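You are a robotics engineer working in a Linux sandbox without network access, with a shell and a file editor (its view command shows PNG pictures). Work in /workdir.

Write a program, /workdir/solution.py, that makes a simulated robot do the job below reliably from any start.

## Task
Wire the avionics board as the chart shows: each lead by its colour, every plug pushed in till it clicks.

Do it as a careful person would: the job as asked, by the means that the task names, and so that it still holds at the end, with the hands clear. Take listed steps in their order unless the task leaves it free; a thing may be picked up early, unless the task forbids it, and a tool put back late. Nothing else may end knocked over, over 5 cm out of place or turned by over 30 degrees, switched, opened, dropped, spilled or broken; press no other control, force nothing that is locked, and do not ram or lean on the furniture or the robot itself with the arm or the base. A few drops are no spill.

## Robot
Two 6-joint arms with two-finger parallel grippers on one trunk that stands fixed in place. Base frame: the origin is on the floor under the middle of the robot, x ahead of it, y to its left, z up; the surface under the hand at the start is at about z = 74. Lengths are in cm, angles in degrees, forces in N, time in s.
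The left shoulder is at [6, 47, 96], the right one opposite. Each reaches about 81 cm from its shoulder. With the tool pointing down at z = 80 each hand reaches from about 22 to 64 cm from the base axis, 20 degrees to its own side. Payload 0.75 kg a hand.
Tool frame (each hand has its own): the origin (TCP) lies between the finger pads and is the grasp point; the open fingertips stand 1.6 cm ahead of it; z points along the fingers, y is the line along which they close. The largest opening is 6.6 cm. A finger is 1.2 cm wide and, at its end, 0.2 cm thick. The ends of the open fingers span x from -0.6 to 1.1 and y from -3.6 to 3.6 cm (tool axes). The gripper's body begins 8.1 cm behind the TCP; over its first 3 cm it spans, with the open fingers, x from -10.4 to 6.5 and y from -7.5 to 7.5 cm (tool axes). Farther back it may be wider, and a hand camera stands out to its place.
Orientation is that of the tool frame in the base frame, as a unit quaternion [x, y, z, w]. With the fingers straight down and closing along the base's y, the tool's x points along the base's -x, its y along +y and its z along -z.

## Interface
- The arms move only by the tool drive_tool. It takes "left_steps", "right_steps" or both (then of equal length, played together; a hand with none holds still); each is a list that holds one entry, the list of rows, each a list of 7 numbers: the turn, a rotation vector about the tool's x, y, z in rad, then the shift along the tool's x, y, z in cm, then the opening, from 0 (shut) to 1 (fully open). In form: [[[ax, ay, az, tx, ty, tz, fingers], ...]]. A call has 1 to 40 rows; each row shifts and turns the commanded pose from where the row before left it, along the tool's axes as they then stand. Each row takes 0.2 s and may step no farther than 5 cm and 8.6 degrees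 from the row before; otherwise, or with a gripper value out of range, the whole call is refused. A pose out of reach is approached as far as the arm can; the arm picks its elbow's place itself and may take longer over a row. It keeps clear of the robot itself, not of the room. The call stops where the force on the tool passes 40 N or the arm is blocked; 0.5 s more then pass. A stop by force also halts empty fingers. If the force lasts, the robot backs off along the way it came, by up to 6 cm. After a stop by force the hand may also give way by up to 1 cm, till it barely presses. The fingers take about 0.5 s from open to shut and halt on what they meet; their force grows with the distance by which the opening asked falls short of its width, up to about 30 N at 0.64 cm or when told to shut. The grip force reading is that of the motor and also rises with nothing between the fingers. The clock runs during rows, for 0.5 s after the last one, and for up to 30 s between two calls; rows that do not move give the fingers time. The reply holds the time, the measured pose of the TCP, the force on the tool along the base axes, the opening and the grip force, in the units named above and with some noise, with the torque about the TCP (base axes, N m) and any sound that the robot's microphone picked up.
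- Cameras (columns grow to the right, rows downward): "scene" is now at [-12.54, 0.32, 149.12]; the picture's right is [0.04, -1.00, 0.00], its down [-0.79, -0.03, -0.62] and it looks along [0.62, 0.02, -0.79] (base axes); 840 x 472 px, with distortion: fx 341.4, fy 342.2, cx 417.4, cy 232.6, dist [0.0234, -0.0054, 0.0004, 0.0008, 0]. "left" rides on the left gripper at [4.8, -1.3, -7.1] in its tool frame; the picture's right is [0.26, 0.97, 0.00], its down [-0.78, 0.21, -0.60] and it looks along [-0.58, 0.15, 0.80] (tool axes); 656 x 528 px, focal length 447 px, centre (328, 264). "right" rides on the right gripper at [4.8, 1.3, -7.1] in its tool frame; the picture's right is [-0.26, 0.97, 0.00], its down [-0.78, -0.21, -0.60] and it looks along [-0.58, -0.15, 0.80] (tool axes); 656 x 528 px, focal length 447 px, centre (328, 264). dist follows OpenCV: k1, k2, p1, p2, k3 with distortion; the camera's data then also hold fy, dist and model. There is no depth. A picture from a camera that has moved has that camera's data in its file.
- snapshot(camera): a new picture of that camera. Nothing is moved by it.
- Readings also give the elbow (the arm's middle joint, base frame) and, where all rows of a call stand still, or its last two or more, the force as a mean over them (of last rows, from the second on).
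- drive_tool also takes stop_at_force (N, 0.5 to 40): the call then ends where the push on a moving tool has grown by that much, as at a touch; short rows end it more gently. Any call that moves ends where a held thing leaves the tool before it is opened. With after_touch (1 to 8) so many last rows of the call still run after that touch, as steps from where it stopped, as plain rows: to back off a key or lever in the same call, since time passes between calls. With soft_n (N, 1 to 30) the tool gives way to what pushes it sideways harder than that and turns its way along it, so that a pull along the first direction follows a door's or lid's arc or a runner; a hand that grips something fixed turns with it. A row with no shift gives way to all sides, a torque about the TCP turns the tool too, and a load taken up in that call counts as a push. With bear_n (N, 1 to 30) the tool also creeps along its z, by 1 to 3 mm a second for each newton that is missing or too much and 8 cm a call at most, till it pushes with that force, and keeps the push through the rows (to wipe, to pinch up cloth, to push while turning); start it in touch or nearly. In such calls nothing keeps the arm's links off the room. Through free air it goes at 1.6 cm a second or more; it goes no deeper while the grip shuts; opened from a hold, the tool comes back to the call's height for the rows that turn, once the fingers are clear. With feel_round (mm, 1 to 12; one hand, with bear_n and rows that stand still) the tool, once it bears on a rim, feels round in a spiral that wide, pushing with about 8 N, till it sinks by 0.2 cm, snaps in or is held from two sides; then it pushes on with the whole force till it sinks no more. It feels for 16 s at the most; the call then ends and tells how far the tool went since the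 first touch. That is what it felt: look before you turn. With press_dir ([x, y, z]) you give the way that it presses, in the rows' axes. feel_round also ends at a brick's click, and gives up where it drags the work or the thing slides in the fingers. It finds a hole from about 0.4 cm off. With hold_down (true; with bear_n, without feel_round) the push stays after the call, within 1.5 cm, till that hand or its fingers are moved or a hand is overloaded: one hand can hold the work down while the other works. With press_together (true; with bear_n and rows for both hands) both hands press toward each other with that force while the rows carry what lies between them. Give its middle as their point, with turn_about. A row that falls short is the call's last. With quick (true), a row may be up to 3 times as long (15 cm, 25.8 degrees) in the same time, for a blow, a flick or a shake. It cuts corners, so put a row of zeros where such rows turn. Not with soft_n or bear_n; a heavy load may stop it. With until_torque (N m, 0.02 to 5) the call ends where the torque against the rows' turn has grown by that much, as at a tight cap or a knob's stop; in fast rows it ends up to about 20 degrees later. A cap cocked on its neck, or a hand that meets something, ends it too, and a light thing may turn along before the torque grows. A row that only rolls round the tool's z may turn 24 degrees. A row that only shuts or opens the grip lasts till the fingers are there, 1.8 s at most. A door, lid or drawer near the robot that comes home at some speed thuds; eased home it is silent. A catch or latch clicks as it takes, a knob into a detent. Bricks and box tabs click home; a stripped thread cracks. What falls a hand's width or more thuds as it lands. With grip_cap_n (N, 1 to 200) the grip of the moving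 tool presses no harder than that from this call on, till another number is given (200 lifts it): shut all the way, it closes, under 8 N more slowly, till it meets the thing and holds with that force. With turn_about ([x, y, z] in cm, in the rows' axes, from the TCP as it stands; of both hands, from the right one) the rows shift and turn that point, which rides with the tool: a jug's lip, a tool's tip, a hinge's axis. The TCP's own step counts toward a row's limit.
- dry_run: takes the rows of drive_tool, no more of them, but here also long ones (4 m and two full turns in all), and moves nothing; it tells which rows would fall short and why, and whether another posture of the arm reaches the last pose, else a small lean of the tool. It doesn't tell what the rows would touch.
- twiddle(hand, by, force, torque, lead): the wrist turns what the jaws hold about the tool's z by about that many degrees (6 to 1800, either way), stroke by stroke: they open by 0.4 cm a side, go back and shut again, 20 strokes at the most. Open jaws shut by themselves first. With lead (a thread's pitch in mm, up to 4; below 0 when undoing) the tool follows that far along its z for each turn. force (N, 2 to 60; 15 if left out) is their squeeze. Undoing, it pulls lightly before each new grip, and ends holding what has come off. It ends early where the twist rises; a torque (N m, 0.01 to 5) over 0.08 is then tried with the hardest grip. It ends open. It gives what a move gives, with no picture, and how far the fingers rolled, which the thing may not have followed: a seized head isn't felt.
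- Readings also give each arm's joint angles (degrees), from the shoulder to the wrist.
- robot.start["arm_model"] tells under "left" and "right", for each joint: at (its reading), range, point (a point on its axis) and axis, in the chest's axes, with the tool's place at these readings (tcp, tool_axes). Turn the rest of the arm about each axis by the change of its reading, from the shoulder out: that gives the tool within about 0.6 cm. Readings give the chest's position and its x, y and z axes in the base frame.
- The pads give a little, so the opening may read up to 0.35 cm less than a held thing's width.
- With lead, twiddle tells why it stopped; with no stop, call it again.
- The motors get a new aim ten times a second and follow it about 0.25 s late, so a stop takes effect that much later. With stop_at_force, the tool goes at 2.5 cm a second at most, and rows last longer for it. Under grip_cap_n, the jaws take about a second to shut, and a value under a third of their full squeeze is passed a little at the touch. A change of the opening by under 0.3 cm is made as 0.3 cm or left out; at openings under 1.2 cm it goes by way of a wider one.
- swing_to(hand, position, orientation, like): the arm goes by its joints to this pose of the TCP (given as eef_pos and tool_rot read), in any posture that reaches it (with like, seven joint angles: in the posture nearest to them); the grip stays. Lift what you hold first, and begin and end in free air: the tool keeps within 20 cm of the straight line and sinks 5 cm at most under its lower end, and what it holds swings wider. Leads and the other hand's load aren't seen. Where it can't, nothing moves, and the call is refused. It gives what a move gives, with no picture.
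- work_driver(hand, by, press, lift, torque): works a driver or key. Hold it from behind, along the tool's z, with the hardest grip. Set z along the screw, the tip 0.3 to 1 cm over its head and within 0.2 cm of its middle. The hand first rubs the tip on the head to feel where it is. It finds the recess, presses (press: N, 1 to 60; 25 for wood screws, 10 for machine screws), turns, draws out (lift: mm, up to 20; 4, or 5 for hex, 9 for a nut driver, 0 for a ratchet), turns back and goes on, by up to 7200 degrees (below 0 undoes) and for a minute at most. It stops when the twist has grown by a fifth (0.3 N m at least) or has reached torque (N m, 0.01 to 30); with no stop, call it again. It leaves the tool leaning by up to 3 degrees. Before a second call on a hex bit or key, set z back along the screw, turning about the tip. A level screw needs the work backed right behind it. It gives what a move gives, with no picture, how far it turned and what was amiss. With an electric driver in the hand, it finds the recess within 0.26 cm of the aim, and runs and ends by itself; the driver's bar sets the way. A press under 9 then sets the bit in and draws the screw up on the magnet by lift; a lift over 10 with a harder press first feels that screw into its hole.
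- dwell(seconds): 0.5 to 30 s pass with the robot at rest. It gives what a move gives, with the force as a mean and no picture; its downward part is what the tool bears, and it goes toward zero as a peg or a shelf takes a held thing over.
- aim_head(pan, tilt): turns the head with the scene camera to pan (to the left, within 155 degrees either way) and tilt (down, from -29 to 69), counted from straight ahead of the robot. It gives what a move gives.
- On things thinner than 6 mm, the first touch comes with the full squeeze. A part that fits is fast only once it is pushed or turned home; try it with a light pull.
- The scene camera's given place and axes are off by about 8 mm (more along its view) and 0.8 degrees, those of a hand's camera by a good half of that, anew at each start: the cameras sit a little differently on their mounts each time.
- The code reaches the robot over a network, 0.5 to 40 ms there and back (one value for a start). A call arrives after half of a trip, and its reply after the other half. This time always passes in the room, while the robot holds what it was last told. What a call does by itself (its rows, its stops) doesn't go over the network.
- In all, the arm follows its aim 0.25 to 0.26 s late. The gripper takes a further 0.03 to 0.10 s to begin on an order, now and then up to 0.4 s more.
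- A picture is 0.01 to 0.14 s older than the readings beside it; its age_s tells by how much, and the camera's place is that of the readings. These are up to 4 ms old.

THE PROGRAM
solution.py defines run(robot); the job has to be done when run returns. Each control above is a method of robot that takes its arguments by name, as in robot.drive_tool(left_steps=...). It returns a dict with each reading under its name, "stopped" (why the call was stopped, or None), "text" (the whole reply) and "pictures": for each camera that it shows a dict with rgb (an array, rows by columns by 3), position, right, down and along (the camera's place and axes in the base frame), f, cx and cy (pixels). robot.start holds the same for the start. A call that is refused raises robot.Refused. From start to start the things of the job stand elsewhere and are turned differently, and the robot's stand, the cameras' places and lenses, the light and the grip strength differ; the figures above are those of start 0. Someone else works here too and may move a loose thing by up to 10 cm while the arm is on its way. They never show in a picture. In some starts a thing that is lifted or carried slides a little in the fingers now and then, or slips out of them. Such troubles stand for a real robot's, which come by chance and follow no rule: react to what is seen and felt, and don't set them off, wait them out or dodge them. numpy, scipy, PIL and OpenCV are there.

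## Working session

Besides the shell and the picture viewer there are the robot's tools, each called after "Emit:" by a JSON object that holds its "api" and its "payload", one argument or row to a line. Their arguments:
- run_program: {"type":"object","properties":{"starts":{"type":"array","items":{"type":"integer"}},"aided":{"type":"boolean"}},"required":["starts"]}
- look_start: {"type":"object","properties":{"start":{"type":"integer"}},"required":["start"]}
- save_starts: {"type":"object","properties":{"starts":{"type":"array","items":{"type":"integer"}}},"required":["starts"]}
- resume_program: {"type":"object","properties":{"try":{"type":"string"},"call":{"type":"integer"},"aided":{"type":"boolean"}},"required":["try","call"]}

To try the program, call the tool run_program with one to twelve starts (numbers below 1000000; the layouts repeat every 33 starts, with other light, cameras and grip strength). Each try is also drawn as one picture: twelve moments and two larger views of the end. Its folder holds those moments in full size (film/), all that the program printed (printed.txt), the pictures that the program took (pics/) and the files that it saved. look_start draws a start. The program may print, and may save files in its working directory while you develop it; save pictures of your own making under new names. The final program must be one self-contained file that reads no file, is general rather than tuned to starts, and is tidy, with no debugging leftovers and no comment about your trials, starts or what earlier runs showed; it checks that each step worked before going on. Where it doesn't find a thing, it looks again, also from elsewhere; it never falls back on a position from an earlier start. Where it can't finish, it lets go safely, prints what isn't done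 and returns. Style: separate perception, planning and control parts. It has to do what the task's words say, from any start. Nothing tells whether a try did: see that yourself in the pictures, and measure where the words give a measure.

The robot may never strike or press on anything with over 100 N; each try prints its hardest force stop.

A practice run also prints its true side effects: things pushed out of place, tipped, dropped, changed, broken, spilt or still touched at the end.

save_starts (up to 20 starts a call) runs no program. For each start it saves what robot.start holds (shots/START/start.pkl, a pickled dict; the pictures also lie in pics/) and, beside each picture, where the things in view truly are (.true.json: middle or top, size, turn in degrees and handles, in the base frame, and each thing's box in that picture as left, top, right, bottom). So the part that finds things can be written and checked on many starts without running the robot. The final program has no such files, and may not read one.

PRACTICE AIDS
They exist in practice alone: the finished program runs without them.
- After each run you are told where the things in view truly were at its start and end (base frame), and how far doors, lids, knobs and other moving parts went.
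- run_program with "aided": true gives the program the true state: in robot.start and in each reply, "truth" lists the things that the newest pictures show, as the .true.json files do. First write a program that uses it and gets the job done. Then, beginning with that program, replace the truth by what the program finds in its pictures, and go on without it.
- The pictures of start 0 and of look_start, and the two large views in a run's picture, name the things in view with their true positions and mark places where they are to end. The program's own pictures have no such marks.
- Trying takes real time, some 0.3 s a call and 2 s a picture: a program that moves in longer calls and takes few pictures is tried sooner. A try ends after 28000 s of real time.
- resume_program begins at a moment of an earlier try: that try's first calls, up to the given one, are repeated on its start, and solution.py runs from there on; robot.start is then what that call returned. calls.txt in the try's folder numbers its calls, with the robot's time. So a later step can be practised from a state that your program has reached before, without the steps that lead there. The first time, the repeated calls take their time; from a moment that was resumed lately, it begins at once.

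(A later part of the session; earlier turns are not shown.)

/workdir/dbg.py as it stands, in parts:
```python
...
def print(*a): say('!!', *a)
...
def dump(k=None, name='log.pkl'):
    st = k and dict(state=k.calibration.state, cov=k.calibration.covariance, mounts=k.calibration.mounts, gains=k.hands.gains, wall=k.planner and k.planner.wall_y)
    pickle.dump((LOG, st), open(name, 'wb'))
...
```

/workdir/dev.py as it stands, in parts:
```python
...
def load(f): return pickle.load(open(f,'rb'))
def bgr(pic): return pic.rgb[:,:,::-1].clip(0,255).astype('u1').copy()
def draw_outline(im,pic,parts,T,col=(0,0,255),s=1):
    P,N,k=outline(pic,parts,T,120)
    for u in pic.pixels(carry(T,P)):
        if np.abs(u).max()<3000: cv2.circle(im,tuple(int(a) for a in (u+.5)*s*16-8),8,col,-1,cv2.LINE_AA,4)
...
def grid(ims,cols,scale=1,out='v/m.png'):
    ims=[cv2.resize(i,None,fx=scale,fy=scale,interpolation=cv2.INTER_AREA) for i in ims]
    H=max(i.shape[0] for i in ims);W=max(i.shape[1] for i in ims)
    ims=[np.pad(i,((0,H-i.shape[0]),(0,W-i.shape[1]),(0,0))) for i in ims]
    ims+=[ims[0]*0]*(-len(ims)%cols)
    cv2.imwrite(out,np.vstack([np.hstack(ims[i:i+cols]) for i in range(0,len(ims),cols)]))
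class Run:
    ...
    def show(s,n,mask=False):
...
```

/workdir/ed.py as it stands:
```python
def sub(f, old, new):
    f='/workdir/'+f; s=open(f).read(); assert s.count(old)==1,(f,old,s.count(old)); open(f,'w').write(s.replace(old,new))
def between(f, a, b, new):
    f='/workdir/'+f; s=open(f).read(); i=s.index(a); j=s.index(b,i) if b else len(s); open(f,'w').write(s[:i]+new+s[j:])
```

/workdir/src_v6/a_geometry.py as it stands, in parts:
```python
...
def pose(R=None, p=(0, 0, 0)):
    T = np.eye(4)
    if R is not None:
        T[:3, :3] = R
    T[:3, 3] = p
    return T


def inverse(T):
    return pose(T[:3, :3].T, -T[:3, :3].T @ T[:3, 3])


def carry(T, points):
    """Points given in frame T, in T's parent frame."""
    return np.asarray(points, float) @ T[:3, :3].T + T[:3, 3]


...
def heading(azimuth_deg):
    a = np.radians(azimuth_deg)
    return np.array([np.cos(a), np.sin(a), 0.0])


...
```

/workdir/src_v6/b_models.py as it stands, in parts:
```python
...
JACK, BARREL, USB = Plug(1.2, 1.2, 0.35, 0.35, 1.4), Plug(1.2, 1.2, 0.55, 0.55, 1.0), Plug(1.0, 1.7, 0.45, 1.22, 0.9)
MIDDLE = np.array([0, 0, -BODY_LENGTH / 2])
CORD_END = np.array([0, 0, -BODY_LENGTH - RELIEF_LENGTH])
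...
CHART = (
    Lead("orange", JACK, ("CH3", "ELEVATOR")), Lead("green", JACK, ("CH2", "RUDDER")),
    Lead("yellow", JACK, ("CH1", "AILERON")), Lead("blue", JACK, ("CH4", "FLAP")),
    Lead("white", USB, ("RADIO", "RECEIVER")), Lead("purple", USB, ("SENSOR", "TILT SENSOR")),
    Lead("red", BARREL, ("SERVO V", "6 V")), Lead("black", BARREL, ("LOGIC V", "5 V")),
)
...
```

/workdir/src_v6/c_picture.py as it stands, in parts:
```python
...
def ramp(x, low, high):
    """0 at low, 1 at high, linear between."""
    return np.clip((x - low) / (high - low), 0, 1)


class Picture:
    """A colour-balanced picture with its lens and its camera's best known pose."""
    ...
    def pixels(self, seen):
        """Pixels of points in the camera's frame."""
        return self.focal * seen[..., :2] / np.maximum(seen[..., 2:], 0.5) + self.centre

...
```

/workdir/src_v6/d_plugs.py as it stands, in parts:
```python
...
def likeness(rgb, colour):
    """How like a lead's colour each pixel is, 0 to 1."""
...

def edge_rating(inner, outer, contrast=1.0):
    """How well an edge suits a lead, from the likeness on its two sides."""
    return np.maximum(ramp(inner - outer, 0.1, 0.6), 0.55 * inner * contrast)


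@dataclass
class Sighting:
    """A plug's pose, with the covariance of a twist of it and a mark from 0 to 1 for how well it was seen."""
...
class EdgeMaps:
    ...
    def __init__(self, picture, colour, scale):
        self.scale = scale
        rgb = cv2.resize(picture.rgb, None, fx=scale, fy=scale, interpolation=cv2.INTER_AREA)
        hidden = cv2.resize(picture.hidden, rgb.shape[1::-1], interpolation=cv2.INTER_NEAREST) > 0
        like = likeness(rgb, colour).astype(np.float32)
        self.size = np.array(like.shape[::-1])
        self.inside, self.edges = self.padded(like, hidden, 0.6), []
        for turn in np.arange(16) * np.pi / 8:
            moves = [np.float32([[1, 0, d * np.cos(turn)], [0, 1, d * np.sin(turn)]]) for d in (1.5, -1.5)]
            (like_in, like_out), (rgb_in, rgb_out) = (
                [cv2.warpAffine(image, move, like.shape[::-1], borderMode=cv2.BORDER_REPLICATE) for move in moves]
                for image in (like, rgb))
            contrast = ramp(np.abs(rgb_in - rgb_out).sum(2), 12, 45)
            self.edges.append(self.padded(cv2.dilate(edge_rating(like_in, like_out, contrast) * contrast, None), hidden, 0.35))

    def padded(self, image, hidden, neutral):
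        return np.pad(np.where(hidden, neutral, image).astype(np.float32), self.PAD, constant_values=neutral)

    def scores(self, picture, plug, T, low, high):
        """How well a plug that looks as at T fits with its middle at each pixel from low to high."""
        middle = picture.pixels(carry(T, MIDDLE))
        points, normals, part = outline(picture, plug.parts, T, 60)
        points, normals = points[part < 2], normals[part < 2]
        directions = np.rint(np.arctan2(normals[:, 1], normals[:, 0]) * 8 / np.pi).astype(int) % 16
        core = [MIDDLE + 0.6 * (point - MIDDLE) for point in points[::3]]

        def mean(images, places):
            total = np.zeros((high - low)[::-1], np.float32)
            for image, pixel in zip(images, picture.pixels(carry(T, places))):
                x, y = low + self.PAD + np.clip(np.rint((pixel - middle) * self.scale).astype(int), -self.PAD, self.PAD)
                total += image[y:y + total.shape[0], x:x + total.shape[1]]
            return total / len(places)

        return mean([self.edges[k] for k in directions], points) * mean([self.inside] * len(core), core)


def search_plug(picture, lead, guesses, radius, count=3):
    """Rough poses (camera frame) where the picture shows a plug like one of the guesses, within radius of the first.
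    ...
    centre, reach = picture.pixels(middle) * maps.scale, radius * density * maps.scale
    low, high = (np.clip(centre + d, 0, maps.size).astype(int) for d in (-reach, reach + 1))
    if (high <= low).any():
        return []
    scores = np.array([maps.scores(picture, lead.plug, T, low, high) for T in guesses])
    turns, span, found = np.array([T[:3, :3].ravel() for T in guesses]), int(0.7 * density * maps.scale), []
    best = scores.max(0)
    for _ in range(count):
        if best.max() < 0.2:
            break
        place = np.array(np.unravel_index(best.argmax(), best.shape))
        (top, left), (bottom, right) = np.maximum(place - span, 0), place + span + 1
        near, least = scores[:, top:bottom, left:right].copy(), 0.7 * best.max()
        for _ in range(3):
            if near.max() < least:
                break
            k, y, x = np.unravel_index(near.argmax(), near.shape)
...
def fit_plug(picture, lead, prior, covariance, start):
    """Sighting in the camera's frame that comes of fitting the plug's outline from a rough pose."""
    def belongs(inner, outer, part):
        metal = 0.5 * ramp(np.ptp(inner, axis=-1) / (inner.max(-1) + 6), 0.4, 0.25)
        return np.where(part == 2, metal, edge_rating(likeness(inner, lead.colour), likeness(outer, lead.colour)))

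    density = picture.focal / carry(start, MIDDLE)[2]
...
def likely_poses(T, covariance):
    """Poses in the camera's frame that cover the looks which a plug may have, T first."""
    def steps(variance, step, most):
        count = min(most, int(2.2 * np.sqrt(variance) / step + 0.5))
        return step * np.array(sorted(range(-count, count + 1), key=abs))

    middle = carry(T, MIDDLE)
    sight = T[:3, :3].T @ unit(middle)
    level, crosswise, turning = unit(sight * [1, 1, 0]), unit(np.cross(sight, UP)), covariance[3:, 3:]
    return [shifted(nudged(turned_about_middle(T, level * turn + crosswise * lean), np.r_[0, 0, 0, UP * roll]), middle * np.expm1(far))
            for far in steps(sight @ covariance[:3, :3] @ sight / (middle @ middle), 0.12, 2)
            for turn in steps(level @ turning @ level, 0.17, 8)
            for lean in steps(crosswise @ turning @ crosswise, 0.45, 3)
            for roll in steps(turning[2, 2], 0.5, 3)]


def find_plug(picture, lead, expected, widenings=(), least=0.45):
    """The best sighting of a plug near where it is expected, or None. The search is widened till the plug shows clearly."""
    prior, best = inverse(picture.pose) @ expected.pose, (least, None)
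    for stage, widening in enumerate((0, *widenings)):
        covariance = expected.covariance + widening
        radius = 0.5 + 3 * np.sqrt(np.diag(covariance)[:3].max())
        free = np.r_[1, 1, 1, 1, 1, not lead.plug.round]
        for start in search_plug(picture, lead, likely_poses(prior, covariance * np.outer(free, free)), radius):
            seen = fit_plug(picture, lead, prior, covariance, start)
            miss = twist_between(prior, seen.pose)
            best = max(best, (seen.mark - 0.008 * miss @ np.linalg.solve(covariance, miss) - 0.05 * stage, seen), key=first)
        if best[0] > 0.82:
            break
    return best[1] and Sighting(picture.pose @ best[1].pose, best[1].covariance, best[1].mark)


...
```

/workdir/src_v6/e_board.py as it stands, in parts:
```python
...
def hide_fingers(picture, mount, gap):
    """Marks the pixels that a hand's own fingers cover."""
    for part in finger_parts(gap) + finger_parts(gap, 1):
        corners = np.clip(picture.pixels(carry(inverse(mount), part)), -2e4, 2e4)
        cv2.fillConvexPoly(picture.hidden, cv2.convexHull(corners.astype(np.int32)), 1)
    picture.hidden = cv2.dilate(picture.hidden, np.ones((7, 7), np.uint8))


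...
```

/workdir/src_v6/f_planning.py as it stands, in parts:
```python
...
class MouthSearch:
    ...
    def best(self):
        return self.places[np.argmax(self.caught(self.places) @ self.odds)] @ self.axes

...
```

```bash
cd /workdir && cat > t52.py <<'EOF'
from dev import *
ims=[]
for a in sys.argv[2:]:
    run,st,ns=a.split(':'); R=Run(f'{run}_start{st}')
    for n in ns.split(','):
        im=R.show(int(n)); cv2.putText(im,f'{run} s{st}',(80,25),0,.8,(0,0,255),2); ims.append(im)
c=int(sys.argv[1]); grid(ims,c,min(1,1500/656/c))
EOF
python t52.py 4 017:9:42,43,65,66 018:4:122,137 017:6:38 018:29:114 018:0:123 017:8:38 017:0:47 018:24:91
```

```text
(no output)
```

View /workdir/v/m.png

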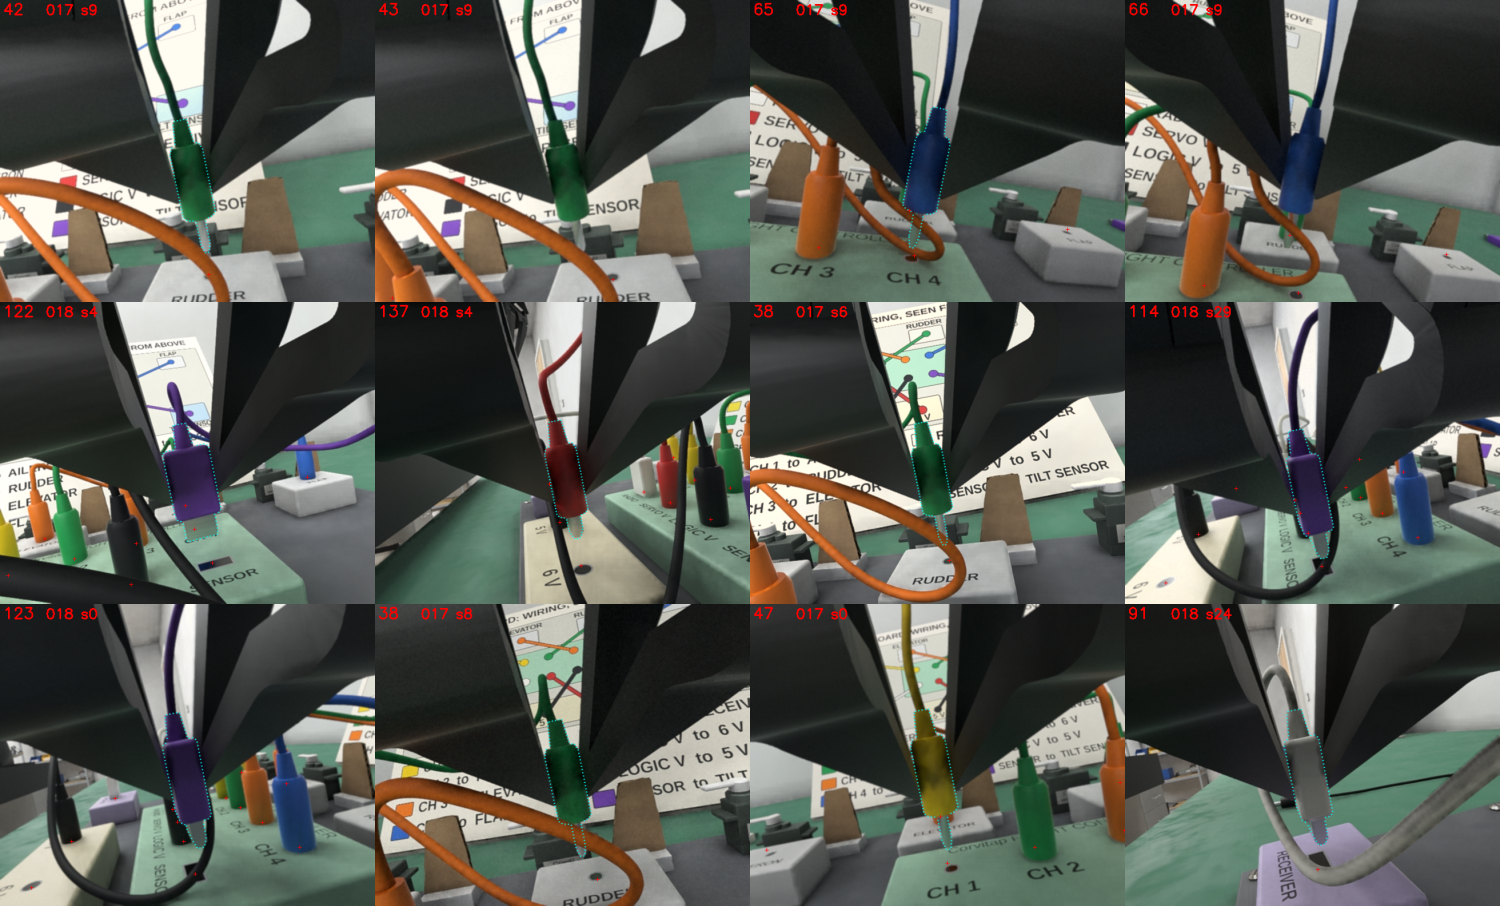

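```bash
cd /workdir && cat > t53.py <<'EOF'
from dev import *
import re
# white plug sightings with truth
rows=[]
for d in sorted(glob.glob('runs/01[678]_start*')):
    if not os.path.exists(d+'/log.pkl'): continue
    R=Run(d[5:])
    for (n,col,e,r),a in zip(R.finds,R.find_args):
        if col!='white' or not a or n not in R.looks: continue
        L=R.looks[n]; ts=[t for t in (L['truth'] or []) if t['name']=='white plug']
        c=carry(e[0],(USB.tip+CORD_END)/2)
        t=min(ts,key=lambda t:np.linalg.norm(np.array(t['centre'])-c),default=None)
        err=None if (t is None or r is None) else carry(r[0],(USB.tip+CORD_END)/2)-t['centre']
        kind='lying' if a[-1]==0.68 else 'spot' if a[-1]==0.66 else 'close' if a[-1]==0.6 else 'held'
        rows.append((d[5:],n,kind,r and r[2],err))
for kind in ('lying','spot','close','held'):
    X=[r for r in rows if r[2]==kind]; print(kind,len(X),'none',sum(r[3] is None for r in X),'marks',np.percentile([r[3] for r in X if r[3]],[0,10,25,50,90]))
    print('   ',[(r[0][1:3]+'_'+r[0][9:],r[1],r[3] and round(float(r[3]),2),r[4] is not None and round(float(r[4][2]),1)) for r in X if r[3] is None or r[3]<.72 or (r[4] is not None and abs(r[4][2])>.45)])
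EOF
python t53.py
```

```text
lying 18 none 0 marks [0.93 0.97 0.98 0.99 1.  ]
    []
spot 109 none 4 marks [0.7  0.89 0.93 0.95 0.98]
    [('16_1', 70, 0.7, -0.1), ('16_10', 71, None, False), ('16_23', 72, 0.82, -0.7), ('16_23', 73, None, False), ('16_23', 74, None, False), ('16_4', 107, 0.81, -0.7), ('16_6', 99, 0.85, -0.6), ('16_6', 100, 0.84, -0.6), ('17_14', 69, None, False), ('17_22', 68, 0.95, -0.6), ('18_23', 119, 0.82, 0.5), ('18_24', 81, 0.96, -0.5)]
close 168 none 39 marks [0.63 0.75 0.88 0.92 1.  ]
    [('16_1', 71, 0.72, -0.5), ('16_1', 72, None, False), ('16_1', 74, None, False), ('16_11', 63, None, False), ('16_11', 73, None, False), ('16_11', 74, 0.64, -1.1), ('16_11', 75, 0.63, -0.4), ('16_11', 76, 0.64, -1.1), ('16_11', 77, None, False), ('16_11', 78, None, False), ('16_11', 79, None, False), ('16_2', 68, None, False), ('16_2', 70, None, False), ('16_2', 71, None, False), ('16_6', 62, None, False), ('16_6', 102, None, False), ('16_6', 103, None, False), ('16_6', 104, None, False), ('16_9', 102, 0.69, 0.0), ('17_4', 82, None, False), ('17_4', 101, 0.75, -6.2), ('17_4', 102, 0.63, -2.6), ('17_4', 121, None, False), ('17_4', 140, None, False), ('17_4', 159, None, False), ('17_4', 178, None, False), ('17_4', 197, None, False), ('17_4', 216, None, False), ('17_4', 235, None, False), ('17_6', 62, None, False), ('18_0', 96, None, False), ('18_0', 97, None, False), ('18_0', 98, None, False), ('18_0', 99, None, False), ('18_23', 96, 0.69, -1.0), ('18_23', 97, 0.67, -1.0), ('18_23', 98, None, False), ('18_23', 99, None, False), ('18_24', 85, None, False), ('18_24', 86, None, False), ('18_24', 87, None, False), ('18_24', 88, None, False), ('18_29', 90, 0.7, -0.7), ('18_29', 91, None, False), ('18_29', 92, None, False), ('18_4', 98, None, False), ('18_4', 99, None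, False), ('18_4', 100, None, False), ('18_4', 101, None, False)]
held 311 none 24 marks [0.56 0.8  0.84 0.87 0.94]
    [('16_1', 87, None, False), ('16_1', 89, None, False), ('16_23', 82, None, False), ('16_23', 84, None, False), ('16_8', 81, None, False), ('16_9', 87, 0.62, 0.1), ('16_9', 88, None, False), ('16_9', 95, None, False), ('16_9', 103, None, False), ('17_14', 75, None, False), ('17_24', 81, None, False), ('17_6', 74, 0.7, -0.0), ('18_0', 102, None, False), ('18_23', 100, 0.56, -0.9), ('18_23', 103, None, False), ('18_23', 104, None, False), ('18_23', 105, None, False), ('18_23', 106, 0.67, -0.1), ('18_23', 107, None, False), ('18_23', 108, None, False), ('18_23', 109, None, False), ('18_23', 111, None, False), ('18_23', 112, None, False), ('18_23', 113, None, False), ('18_23', 114, 0.71, -0.0), ('18_23', 115, None, False), ('18_23', 116, None, False), ('18_23', 117, None, False), ('18_23', 125, 0.68, 0.1), ('18_24', 89, 0.64, -0.1), ('18_4', 103, None, False)]
```

```bash
cd /workdir && python t52.py 4 018:0:96,98,102 018:24:85,87,89 018:4:98,100 018:29:90,91 016:11:73 016:6:102
```

```text
(no output)
```

View /workdir/v/m.png

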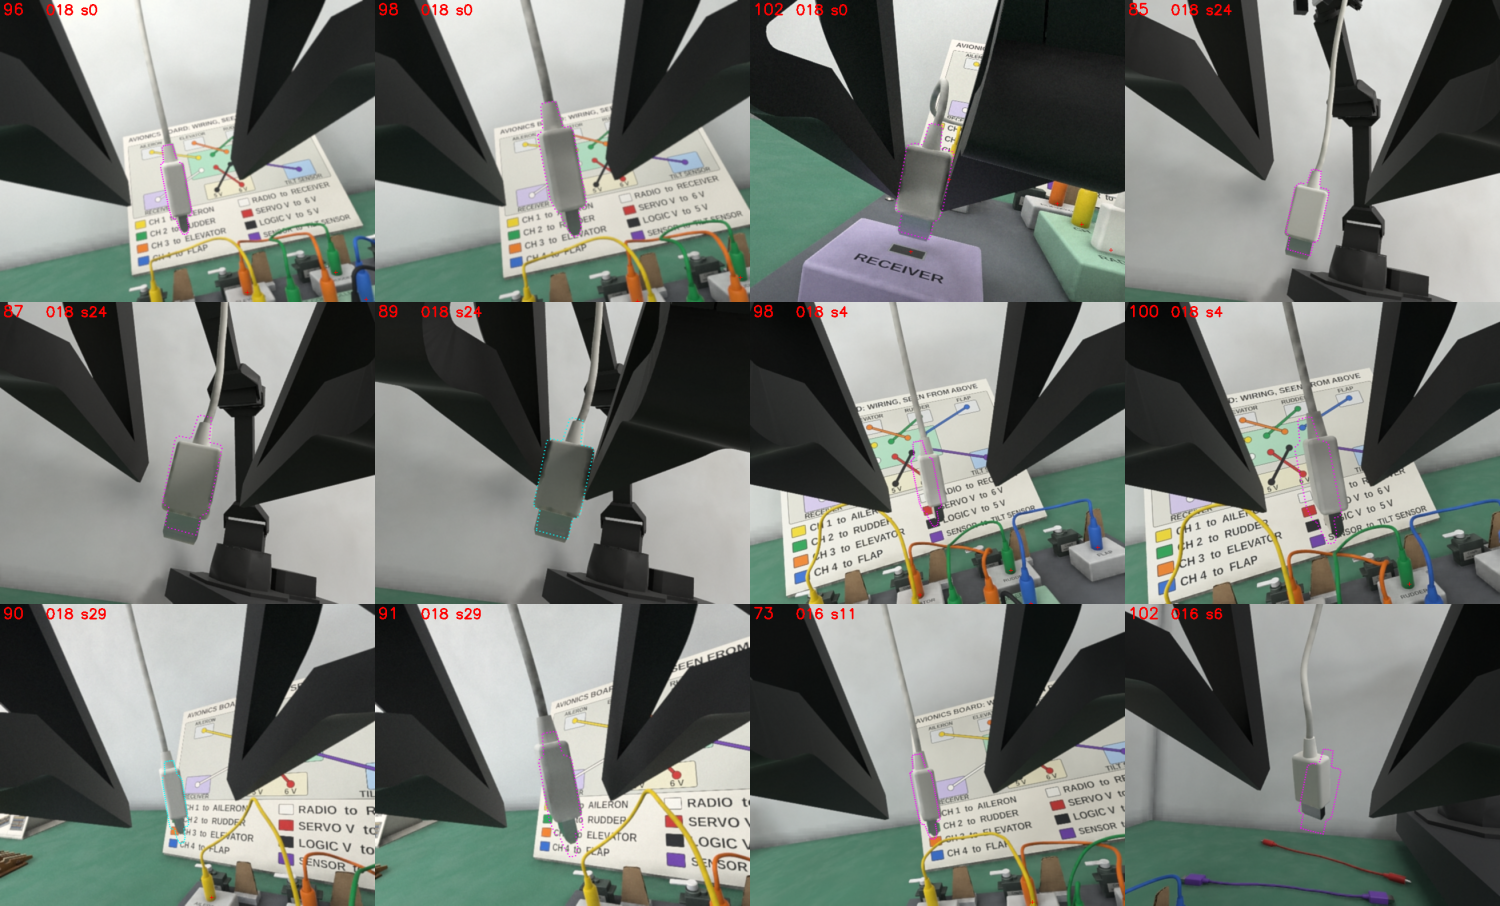

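```bash
cd /workdir && cat > mkbench.py <<'EOF'
from dev import *
cases=[]
for d in sorted(glob.glob('runs/01[6789]_start*')):
    if not os.path.exists(d+'/log.pkl'): continue
    R=Run(d[5:])
    for (n,col,e,r),a in zip(R.finds,R.find_args):
        if not a or n not in R.looks: continue
        L=R.looks[n]; ts=[t for t in (L['truth'] or []) if t['name']==col+' plug']; plug=[l for l in CHART if l.colour==col][0].plug
        c=carry(e[0],(plug.tip+CORD_END)/2)
        t=min(ts,key=lambda t:np.linalg.norm(np.array(t['centre'])-c),default=None)
        kind='lying' if a[-1]==0.68 else 'spot' if a[-1]==0.66 else 'close' if a[-1]==0.6 else 'held'
        cases.append(dict(run=d[5:],n=n,col=col,e=e,r=r,a=a,kind=kind,t=t,look={k:v for k,v in L.items() if k!='truth'},file=R.files[n-1]))
pickle.dump(cases,open('cases.pkl','wb')); print(len(cases))
EOF
python mkbench.py
cat > wb.py <<'EOF'
from dev import *
from multiprocessing import Pool
cv2.setNumThreads(1)
CASES=load('cases.pkl')
def picture_of(c):
    L=c['look']; p=Picture({**L['meta'],'rgb':cv2.imread(c['file'])[:,:,::-1]},L['gains']); p.pose=L['pose']; hide_fingers(p,L['mount'],L['gap']); return p
def lead_of(c): return [l for l in CHART if l.colour==c['col']][0]
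def err_of(c,T): return None if c['t'] is None else carry(T,(lead_of(c).plug.tip+CORD_END)/2)-c['t']['centre']
def name(c): return c['run'][1:3]+'_'+c['run'][9:]+':%d'%c['n']
def one(c):
    p=picture_of(c); t0=time.process_time(); a=c['a']
    s=find_plug(p,lead_of(c),Sighting(*c['e']),a[0][:1] if c['kind']=='spot' else a[0],*a[1:])
    return s and (s.pose,s.mark), time.process_time()-t0
def bench(cs,f=one,show=True):
    with Pool(2) as P: out=P.map(f,cs,1)
    m=np.array([o[0][1] if o[0] else 0 for o in out])
    print(len(cs),'none',(m==0).sum(),'<.75',((m>0)&(m<.75)).sum(),'median %.2f'%np.median(m),'time %.2f'%np.mean([o[1] for o in out]))
    bad=[]
    for c,o in zip(cs,out):
        e=o[0] and err_of(c,o[0][0])
        if not o[0]: bad.append(name(c)+' -')
        elif o[0][1]<.75 or (e is not None and (abs(e[2])>.5 or np.linalg.norm(e)>1.2)): bad.append(name(c)+' %.2f'%o[0][1]+('' if e is None else ' z%.1f d%.1f'%(e[2],np.linalg.norm(e))))
    if show: print('  ',' | '.join(bad))
    return out
def view(cs,out,cols=6,size=250):
    ims=[]
    for c,o in zip(cs,out):
        p=picture_of(c); im=bgr(p); T=inverse(p.pose)@(o[0][0] if o[0] else c['e'][0]); draw_outline(im,p,lead_of(c).plug.parts,T,(255,255,0) if o[0] else (255,0,255))
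        u=p.pixels(carry(T,MIDDLE)); r=int(3*p.focal/carry(T,MIDDLE)[2]); im=cv2.getRectSubPix(im,(2*r,2*r),tuple(map(float,u)))
        im=cv2.resize(im,(size,size))[::-1,::-1].copy(); cv2.putText(im,name(c)+(' %.2f'%o[0][1] if o[0] else ''),(3,16),0,.55,(0,0,255),2); ims.append(im)
    grid(ims,cols)
HARD=[c for c in CASES if c['col']=='white' and c['kind']=='close' and (c['r'] is None or c['r'][2]<.8) and not (c['run']=='017_start4' and c['n']>90)]
EOF
cat > t54.py <<'EOF'
from wb import *
import wb
def from_prior(c):
    p=picture_of(c); prior=inverse(p.pose)@c['e'][0]; s=fit_plug(p,lead_of(c),prior,c['e'][1],prior)
    return (p.pose@s.pose,s.mark),0
if __name__=='__main__':
    bench(HARD,show=False); out=bench(HARD,from_prior); view(HARD[:48],out[:48],8,190)
EOF
time python t54.py
```

```text
3311
44 none 32 <.75 11 median 0.00 time 3.52
44 none 3 <.75 20 median 0.71 time 0.00
   16_1:72 0.58 z-0.2 d0.6 | 16_1:73 0.67 z-0.2 d0.6 | 16_1:74 0.69 z-0.2 d0.7 | 16_11:63 0.00 z-0.2 d15.5 | 16_11:78 0.72 z-0.2 d0.5 | 16_11:79 0.69 z-0.1 d0.2 | 16_6:62 0.00 z-0.0 d11.9 | 16_6:101 0.17 z-0.6 d1.0 | 16_6:102 0.13 z-0.6 d1.2 | 16_6:103 0.15 z-0.6 d1.0 | 16_6:104 0.19 z-0.5 d1.0 | 16_6:105 0.18 z-0.6 d1.1 | 16_9:102 0.65 z0.0 d0.6 | 17_4:82 0.01 z-5.1 d5.8 | 17_6:62 0.00 z-0.0 d13.3 | 18_23:98 0.63 z-0.9 d1.0 | 18_23:99 0.63 z-0.9 d1.0 | 18_29:91 0.55 z-0.6 d0.7 | 18_29:92 0.61 z-0.6 d0.6 | 18_4:98 0.39 z-0.3 d0.7 | 18_4:99 0.36 z-0.3 d0.7 | 18_4:100 0.33 z-0.1 d0.7 | 18_4:101 0.34 z-0.2 d1.3
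real	1m25.753s
user	2m41.105s
sys	0m2.264s
```

View /workdir/v/m.png

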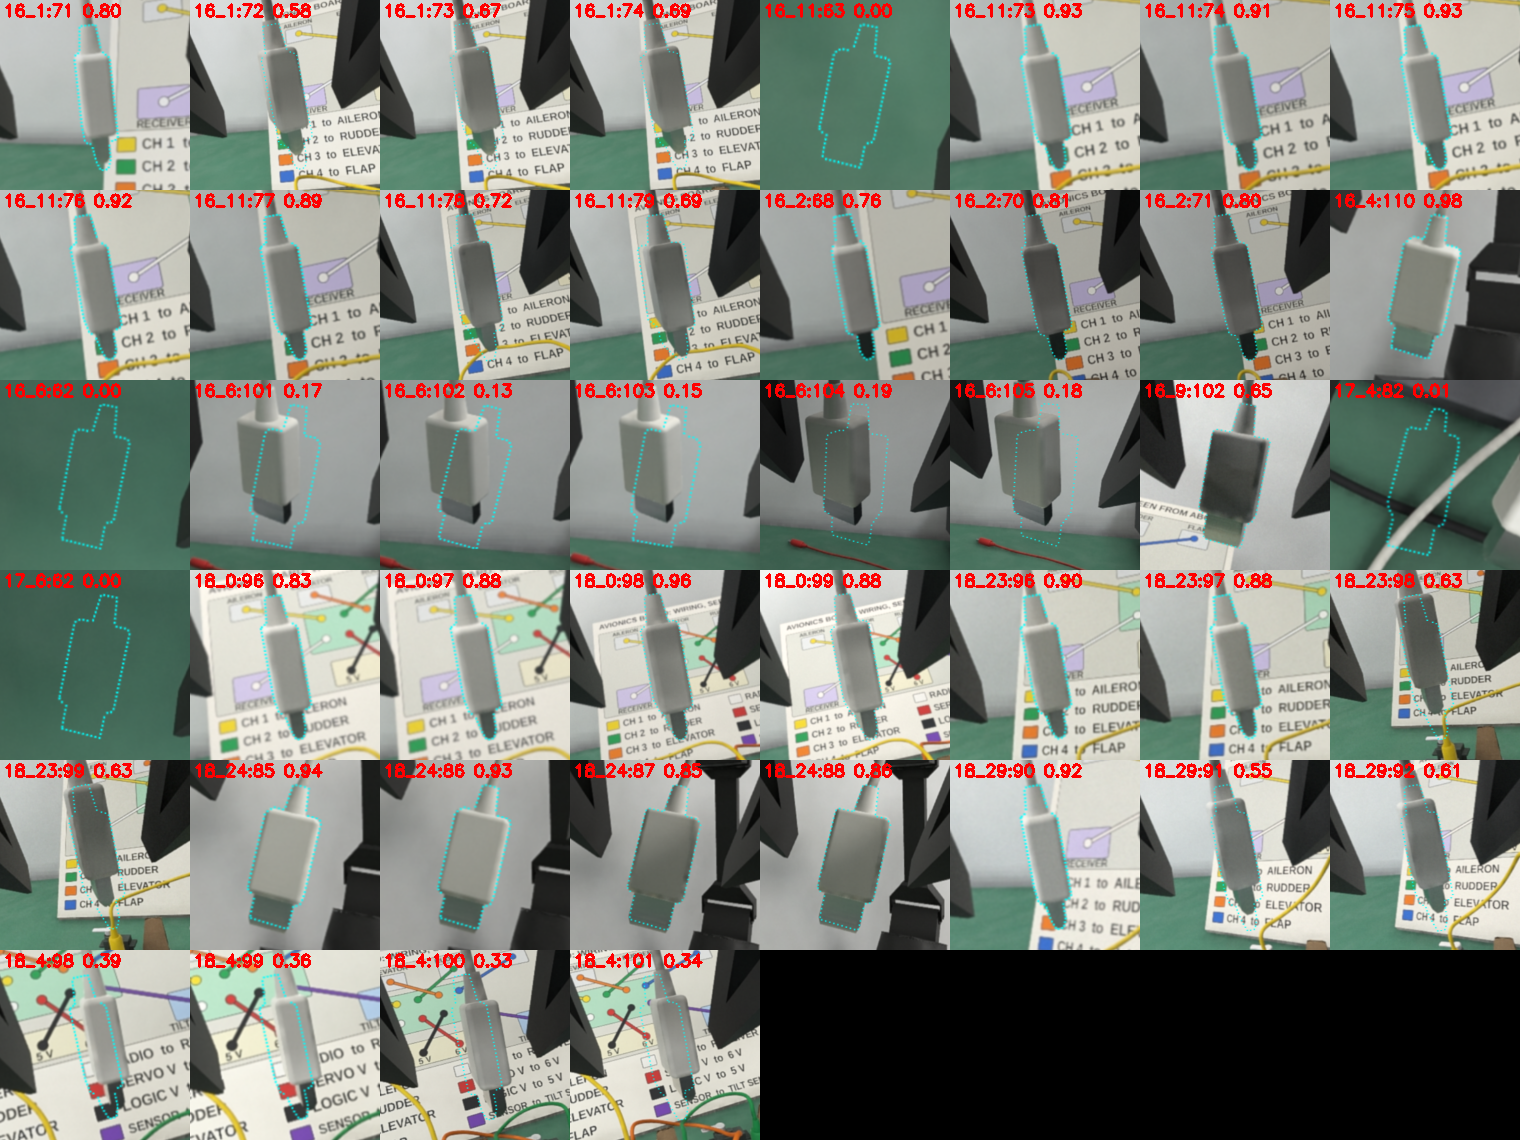

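```bash
cd /workdir && cat > t55.py <<'EOF'
from wb import *
import wb, dev
V=dict(smooth=0,orient=0,flat=0,low=12,high=45)
class EM(EdgeMaps):
    def __init__(self, picture, colour, scale):
        self.scale = scale
        rgb = cv2.resize(picture.rgb, None, fx=scale, fy=scale, interpolation=cv2.INTER_AREA)
        hidden = cv2.resize(picture.hidden, rgb.shape[1::-1], interpolation=cv2.INTER_NEAREST) > 0
        like = likeness(rgb, colour).astype(np.float32)
        self.size = np.array(like.shape[::-1])
        smooth = ramp(cv2.morphologyEx(rgb, cv2.MORPH_GRADIENT, None).max(2), *V['smooth']).astype(np.float32) if V['smooth'] else np.ones_like(like)
        self.inside, self.edges = self.padded(like*smooth, hidden, 0.6), []
        def moved(image,turn,d): return cv2.warpAffine(image, np.float32([[1, 0, d * np.cos(turn)], [0, 1, d * np.sin(turn)]]), like.shape[::-1], borderMode=cv2.BORDER_REPLICATE)
        turns=np.arange(16) * np.pi / 8
        steps=[np.abs(moved(rgb,t,1.5)-moved(rgb,t,-1.5)).sum(2) for t in turns]
        for k,turn in enumerate(turns):
            contrast = ramp(steps[k]-V['orient']*steps[(k+4)%16], V['low'], V['high'])
            rating = moved(like,turn,1.5) if V['flat'] else edge_rating(moved(like,turn,1.5), moved(like,turn,-1.5), contrast)
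            self.edges.append(self.padded(cv2.dilate((rating * contrast).astype(np.float32), None), hidden, 0.35))
dev.EdgeMaps=EM
CS=[c for c in HARD if name(c) not in ('16_11:63','16_6:62','17_6:62','17_4:82')]
def narrow(c):
    p=picture_of(c); t0=time.process_time()
    s=find_plug(p,lead_of(c),Sighting(*c['e']),(),.6)
    return s and (s.pose,s.mark), time.process_time()-t0
if __name__=='__main__':
    base=dict(V)
    for v in [dict(),dict(smooth=(50,20)),dict(orient=1),dict(flat=1),dict(flat=1,orient=1),dict(flat=1,orient=1,smooth=(50,20)),dict(orient=1,smooth=(50,20)),dict(flat=1,orient=1,smooth=(50,20),low=6,high=30)]:
        V.update(base); V.update(v); print(v); bench(CS,narrow)
EOF
time python t55.py
```

```text
{}
40 none 28 <.75 11 median 0.00 time 0.62
   16_1:71 0.72 z-0.5 d0.6 | 16_1:72 - | 16_1:74 - | 16_11:73 - | 16_11:74 0.64 z-1.1 d1.2 | 16_11:75 0.63 z-0.4 d0.4 | 16_11:76 0.64 z-1.1 d1.1 | 16_11:77 - | 16_11:78 - | 16_11:79 - | 16_2:68 - | 16_2:70 - | 16_2:71 - | 16_4:110 0.73 z-0.4 d0.6 | 16_6:101 0.75 z-0.1 d0.6 | 16_6:102 - | 16_6:103 - | 16_6:104 - | 16_6:105 0.73 z-0.0 d0.5 | 16_9:102 0.69 z0.0 d0.6 | 18_0:96 - | 18_0:97 - | 18_0:98 - | 18_0:99 - | 18_23:96 0.69 z-1.0 d1.2 | 18_23:97 0.67 z-1.0 d1.1 | 18_23:98 - | 18_23:99 - | 18_24:85 - | 18_24:86 - | 18_24:87 - | 18_24:88 - | 18_29:90 0.70 z-0.7 d0.9 | 18_29:91 - | 18_29:92 - | 18_4:98 - | 18_4:99 - | 18_4:100 - | 18_4:101 -
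{'smooth': (50, 20)}
40 none 14 <.75 13 median 0.67 time 0.67
   16_1:71 - | 16_1:72 - | 16_1:73 0.64 z-0.3 d0.5 | 16_1:74 0.75 z-0.2 d0.5 | 16_11:73 0.68 z-0.4 d0.5 | 16_11:74 0.71 z-0.4 d0.5 | 16_11:76 0.70 z-0.5 d0.5 | 16_11:77 0.66 z-0.6 d0.6 | 16_11:78 0.64 z-0.2 d0.7 | 16_11:79 - | 16_2:68 - | 16_4:110 - | 16_6:101 - | 16_6:102 - | 16_6:103 - | 16_6:104 - | 16_6:105 - | 16_9:102 0.66 z-0.0 d0.7 | 18_0:96 0.74 z-0.4 d0.6 | 18_0:97 - | 18_23:97 0.74 z-0.4 d0.5 | 18_23:98 - | 18_23:99 0.61 z-0.8 d0.9 | 18_24:87 - | 18_24:88 - | 18_29:92 0.64 z-0.7 d0.9 | 18_4:100 0.71 z-0.2 d1.2
{'orient': 1}
40 none 12 <.75 3 median 0.81 time 0.68
   16_11:79 - | 16_2:71 - | 16_6:101 0.74 z-0.0 d0.6 | 16_6:102 - | 16_6:103 - | 16_6:104 - | 16_9:102 0.69 z0.0 d0.6 | 18_0:98 - | 18_0:99 - | 18_23:98 0.72 z-0.1 d0.2 | 18_24:85 - | 18_24:87 - | 18_24:88 - | 18_4:100 - | 18_4:101 -
{'flat': 1}
40 none 9 <.75 3 median 0.84 time 0.66
   16_11:78 - | 16_11:79 - | 16_2:68 0.67 z0.7 d0.8 | 16_2:71 - | 16_6:101 0.75 z-0.1 d0.6 | 16_6:102 - | 16_6:103 - | 16_9:102 0.69 z0.0 d0.6 | 18_0:98 - | 18_0:99 - | 18_23:98 - | 18_23:99 -
{'flat': 1, 'orient': 1}
40 none 2 <.75 6 median 0.87 time 0.72
   16_1:72 0.69 z-0.1 d0.8 | 16_11:78 0.64 z-0.2 d0.8 | 16_11:79 - | 16_6:101 0.74 z-0.0 d0.6 | 16_6:102 0.74 z-0.0 d0.6 | 16_6:103 - | 16_9:102 0.66 z0.0 d0.6 | 18_23:98 0.61 z-0.9 d1.0
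{'flat': 1, 'orient': 1, 'smooth': (50, 20)}
40 none 2 <.75 5 median 0.86 time 0.62
   16_1:73 0.69 z-0.1 d0.3 | 16_1:74 0.75 z-0.2 d0.5 | 16_6:101 0.69 z-0.1 d0.4 | 16_6:102 - | 16_6:103 - | 16_9:102 0.66 z0.0 d0.6 | 18_23:99 0.69 z-0.1 d0.5
{'orient': 1, 'smooth': (50, 20)}
40 none 7 <.75 5 median 0.82 time 0.62
   16_1:73 0.69 z-0.1 d0.3 | 16_1:74 0.75 z-0.2 d0.5 | 16_2:71 - | 16_6:101 - | 16_6:102 - | 16_6:103 - | 16_6:104 - | 16_9:102 0.68 z0.0 d0.6 | 18_23:99 0.69 z-0.1 d0.5 | 18_24:87 - | 18_24:88 - | 18_29:92 0.63 z-0.5 d0.7
{'flat': 1, 'orient': 1, 'smooth': (50, 20), 'low': 6, 'high': 30}
40 none 2 <.75 6 median 0.85 time 0.55
   16_1:73 0.69 z-0.1 d0.3 | 16_1:74 0.75 z-0.2 d0.5 | 16_6:101 0.69 z-0.1 d0.4 | 16_6:102 - | 16_6:103 - | 16_9:102 0.70 z0.0 d0.6 | 18_23:99 0.69 z-0.1 d0.5 | 18_29:92 0.63 z-0.5 d0.7
real	1m53.196s
user	3m33.890s
sys	0m4.544s
```

```bash
cd /workdir && cat > p1.py <<'EOF'
from ed import *
f='src/d_plugs.py'
sub(f,'''def edge_rating(inner, outer, contrast=1.0):
    """How well an edge suits a lead, from the likeness on its two sides."""
    return np.maximum(ramp(inner - outer, 0.1, 0.6), 0.55 * inner * contrast)


''','')
sub(f,'''        return np.where(part == 2, metal, edge_rating(likeness(inner, lead.colour), likeness(outer, lead.colour)))
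''','''        like_in, like_out = likeness(inner, lead.colour), likeness(outer, lead.colour)
        return np.where(part == 2, metal, np.maximum(ramp(like_in - like_out, 0.1, 0.6), 0.55 * like_in))
''')
sub(f,'''        self.inside, self.edges = self.padded(like, hidden, 0.6), []
        for turn in np.arange(16) * np.pi / 8:
            moves = [np.float32([[1, 0, d * np.cos(turn)], [0, 1, d * np.sin(turn)]]) for d in (1.5, -1.5)]
            (like_in, like_out), (rgb_in, rgb_out) = (
                [cv2.warpAffine(image, move, like.shape[::-1], borderMode=cv2.BORDER_REPLICATE) for move in moves]
                for image in (like, rgb))
            contrast = ramp(np.abs(rgb_in - rgb_out).sum(2), 12, 45)
            self.edges.append(self.padded(cv2.dilate(edge_rating(like_in, like_out, contrast) * contrast, None), hidden, 0.35))
''','''        smooth = ramp(cv2.morphologyEx(rgb, cv2.MORPH_GRADIENT, None).max(2), 50, 20)
        self.inside = self.padded(like * (smooth if colour == "white" else 1), hidden, 0.6)
        steps = [np.abs(self.behind(rgb, k) - self.behind(rgb, k + 8)).sum(2) for k in range(8)]
        edges = [self.behind(like, k) * ramp(steps[k % 8] - steps[(k + 4) % 8], 12, 45) for k in range(16)]
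        self.edges = [self.padded(cv2.dilate(edge, None), hidden, 0.35) for edge in edges]

    @staticmethod
    def behind(image, direction):
        """What lies just behind each pixel, going in one of the directions."""
        move = np.c_[np.eye(2), 1.5 * heading(22.5 * direction)[:2]]
        return cv2.warpAffine(image, move, image.shape[1::-1], borderMode=cv2.BORDER_REPLICATE)
''')
sub(f,'''"""How well a plug that looks as at T fits with its middle at each pixel from low to high."""''','''"""How well a plug that looks as at T fits with its middle at each pixel from low to high, 0 to 255."""''')
sub(f,'''        return mean([self.edges[k] for k in directions], points) * mean([self.inside] * len(core), core)
''','''        return np.uint8(255 * mean([self.edges[k] for k in directions], points) * mean([self.inside] * len(core), core))
''')
sub(f,'if best.max() < 0.2:','if best.max() < 50:')
sub(f,'(middle @ middle), 0.12, 2)','(middle @ middle), 0.12, 1)')
sub(f,'''        for start in search_plug(picture, lead, likely_poses(prior, covariance * np.outer(free, free)), radius):
''','''        starts = search_plug(picture, lead, likely_poses(prior, covariance * np.outer(free, free)), radius)
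        for start in starts if stage else [*starts, prior]:
''')
EOF
python p1.py && cat > t56.py <<'EOF'
from wb import *
import random
if __name__=='__main__':
    random.seed(1)
    cs=[c for c in CASES if c['run']>='017']
    easy=[]
    for col in [l.colour for l in CHART]:
        for kind in ('lying','spot','close','held'):
            X=[c for c in cs if c['col']==col and c['kind']==kind]; random.shuffle(X); easy+=X[:9]
    hard=[c for c in cs if (c['r'] is None or c['r'][2]<.8) and c['run'] not in('017_start4','017_start15') and not any(c is e for e in easy)]; random.shuffle(hard); hard=hard[:130]
    for cs in (easy,hard):
        out=bench(cs,show=False); ch=[]
        print('before: none',sum(c['r'] is None for c in cs))
        for c,o in zip(cs,out):
            a=c['r'][2] if c['r'] else 0; b=o[0][1] if o[0] else 0
            d=np.linalg.norm(carry(c['r'][0],MIDDLE)-carry(o[0][0],MIDDLE)) if a and b else 0
            if b<a-.04 or d>.35: ch.append((c,o)); print('  ',name(c),c['col'],c['kind'],'%.2f -> %.2f d %.2f'%(a,b,d), a and err_of(c,c['r'][0]), b and err_of(c,o[0][0]))
        print('gained',[(name(c),c['col'],round(o[0][1],2)) for c,o in zip(cs,out) if o[0] and not c['r']])
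EOF
time python t56.py
```

```text
288 none 11 <.75 1 median 0.96 time 0.39
before: none 13
   17_14:43 yellow spot 0.94 -> 0.95 d 0.49 [ 0.04 -0.14  0.15] [ 0.    0.33 -0.  ]
   18_29:93 white held 0.76 -> 0.92 d 0.36 [ 0.52  0.33 -0.27] [ 0.25  0.13 -0.12]
   17_22:126 purple spot 0.91 -> 0.85 d 0.02 None None
   17_0:107 purple spot 0.84 -> 0.00 d 0.00 None 0
   18_8:119 purple close 0.77 -> 0.72 d 0.22 None None
   17_24:164 purple close 0.90 -> 0.83 d 0.09 None None
gained [('17_15:110', 'green', 0.92), ('18_4:99', 'white', 0.85), ('17_22:133', 'purple', 0.76)]
130 none 72 <.75 8 median 0.00 time 3.14
before: none 87
   18_29:90 white close 0.70 -> 0.92 d 0.58 [ 0.41  0.24 -0.71] [ 0.25  0.14 -0.16]
   17_21:83 purple spot 0.79 -> 0.80 d 0.41 None None
   18_8:82 blue held 0.69 -> 0.00 d 0.00 [ 0.04 -0.26 -0.02] 0
   18_24:69 blue held 0.78 -> 0.00 d 0.00 [-0.07 -0.98 -0.15] 0
   18_23:97 white close 0.67 -> 0.93 d 1.04 [ 0.46  0.13 -0.97] [ 0.14 -0.05  0.  ]
   17_0:93 white held 0.77 -> 0.00 d 0.00 [-0.02  0.05 -0.04] 0
   18_23:96 white close 0.69 -> 0.90 d 1.15 [ 0.64  0.22 -1.  ] [ 0.09 -0.04 -0.02]
   18_23:100 white held 0.56 -> 0.00 d 0.00 [ 0.37  0.18 -0.87] 0
   17_1:88 purple spot 0.74 -> 0.87 d 1.03 None None
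gained [('18_0:97', 'white', 0.88), ('17_0:108', 'purple', 0.86), ('18_24:87', 'white', 0.85), ('18_23:98', 'white', 0.82), ('18_23:112', 'white', 0.81), ('18_0:96', 'white', 0.83), ('18_0:99', 'white', 0.88), ('18_0:98', 'white', 0.96), ('18_4:100', 'white', 0.88), ('18_4:98', 'white', 0.85), ('17_14:75', 'white', 0.81), ('18_28:94', 'purple', 0.79), ('18_24:88', 'white', 0.86), ('18_24:85', 'white', 0.94), ('17_14:69', 'white', 0.92), ('17_0:106', 'purple', 0.96), ('17_0:105', 'purple', 0.97), ('18_0:102', 'white', 0.77), ('18_24:86', 'white', 0.93)]
real	5m5.606s
user	8m52.198s
sys	0m4.343s
```

```bash
cd /workdir && cat > t57.py <<'EOF'
from wb import *
import random
if __name__=='__main__':
    cs=[c for c in CASES if c['run']>='017' and c['run'] not in('017_start4','017_start15','018_start23') and (c['r'] is None or name(c) in ('17_0:107','18_8:82','18_24:69','17_0:93')) and not (c['col']=='white' and c['kind']=='close')]
    print(len(cs)); out=bench(cs,show=False); k=[i for i,o in enumerate(out) if not o[0]]
    print([(name(cs[i]),cs[i]['kind']) for i in k])
    view([cs[i] for i in k][:63],[out[i] for i in k][:63],9,170)
EOF
time python t57.py
```

```text
87
87 none 79 <.75 0 median 0.00 time 3.36
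[('17_0:93', 'held'), ('17_0:101', 'held'), ('17_0:103', 'spot'), ('17_0:104', 'spot'), ('17_0:107', 'spot'), ('17_0:136', 'held'), ('17_0:190', 'close'), ('17_1:85', 'spot'), ('17_1:86', 'spot'), ('17_1:124', 'held'), ('17_11:40', 'close'), ('17_11:45', 'close'), ('17_11:120', 'held'), ('17_14:93', 'spot'), ('17_14:95', 'spot'), ('17_22:120', 'held'), ('17_22:134', 'held'), ('17_24:81', 'held'), ('17_24:95', 'spot'), ('17_24:96', 'spot'), ('17_24:97', 'spot'), ('17_24:98', 'spot'), ('17_24:99', 'spot'), ('17_24:100', 'spot'), ('17_24:101', 'spot'), ('17_24:102', 'spot'), ('17_24:103', 'spot'), ('17_24:104', 'spot'), ('17_24:105', 'spot'), ('17_24:106', 'spot'), ('17_24:107', 'spot'), ('17_24:108', 'spot'), ('17_24:109', 'spot'), ('17_24:110', 'spot'), ('17_24:143', 'spot'), ('17_24:144', 'spot'), ('17_24:145', 'spot'), ('17_24:146', 'spot'), ('17_24:147', 'spot'), ('17_24:148', 'spot'), ('17_24:149', 'spot'), ('17_24:150', 'spot'), ('17_24:151', 'spot'), ('17_24:152', 'spot'), ('17_24:153', 'spot'), ('17_24:154', 'spot'), ('17_24:155', 'spot'), ('17_24:156', 'spot'), ('17_24:157', 'spot'), ('17_24:158', 'spot'), ('17_24:166', 'spot'), ('17_24:167', 'spot'), ('17_24:168', 'spot'), ('17_24:169', 'spot'), ('17_24:170', 'spot'), ('17_24:171', 'spot'), ('17_24:172', 'spot'), ('17_24:173', 'spot'), ('17_24:174', 'spot'), ('17_24:175', 'spot'), ('17_6:116', 'held'), ('17_6:117', 'held'), ('17_6:118', 'held'), ('18_0:116', 'spot'), ('18_0:117', 'spot'), ('18_11:60', 'spot'), ('18_11:61', 'spot'), ('18_11:125', 'held'), ('18_24:69', 'held'), ('18_28:126', 'held'), ('18_29:108', 'spot'), ('18_4:103', 'held'), ('18_8:79', 'held'), ('18_8:80', 'held'), ('18_8:81', 'held'), ('18_8:82', 'held'), ('18_8:141', 'held'), ('18_8:142', 'held'), ('18_8:143', 'held')]
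real	2m40.460s
user	4m57.654s
sys	0m1.318s
```

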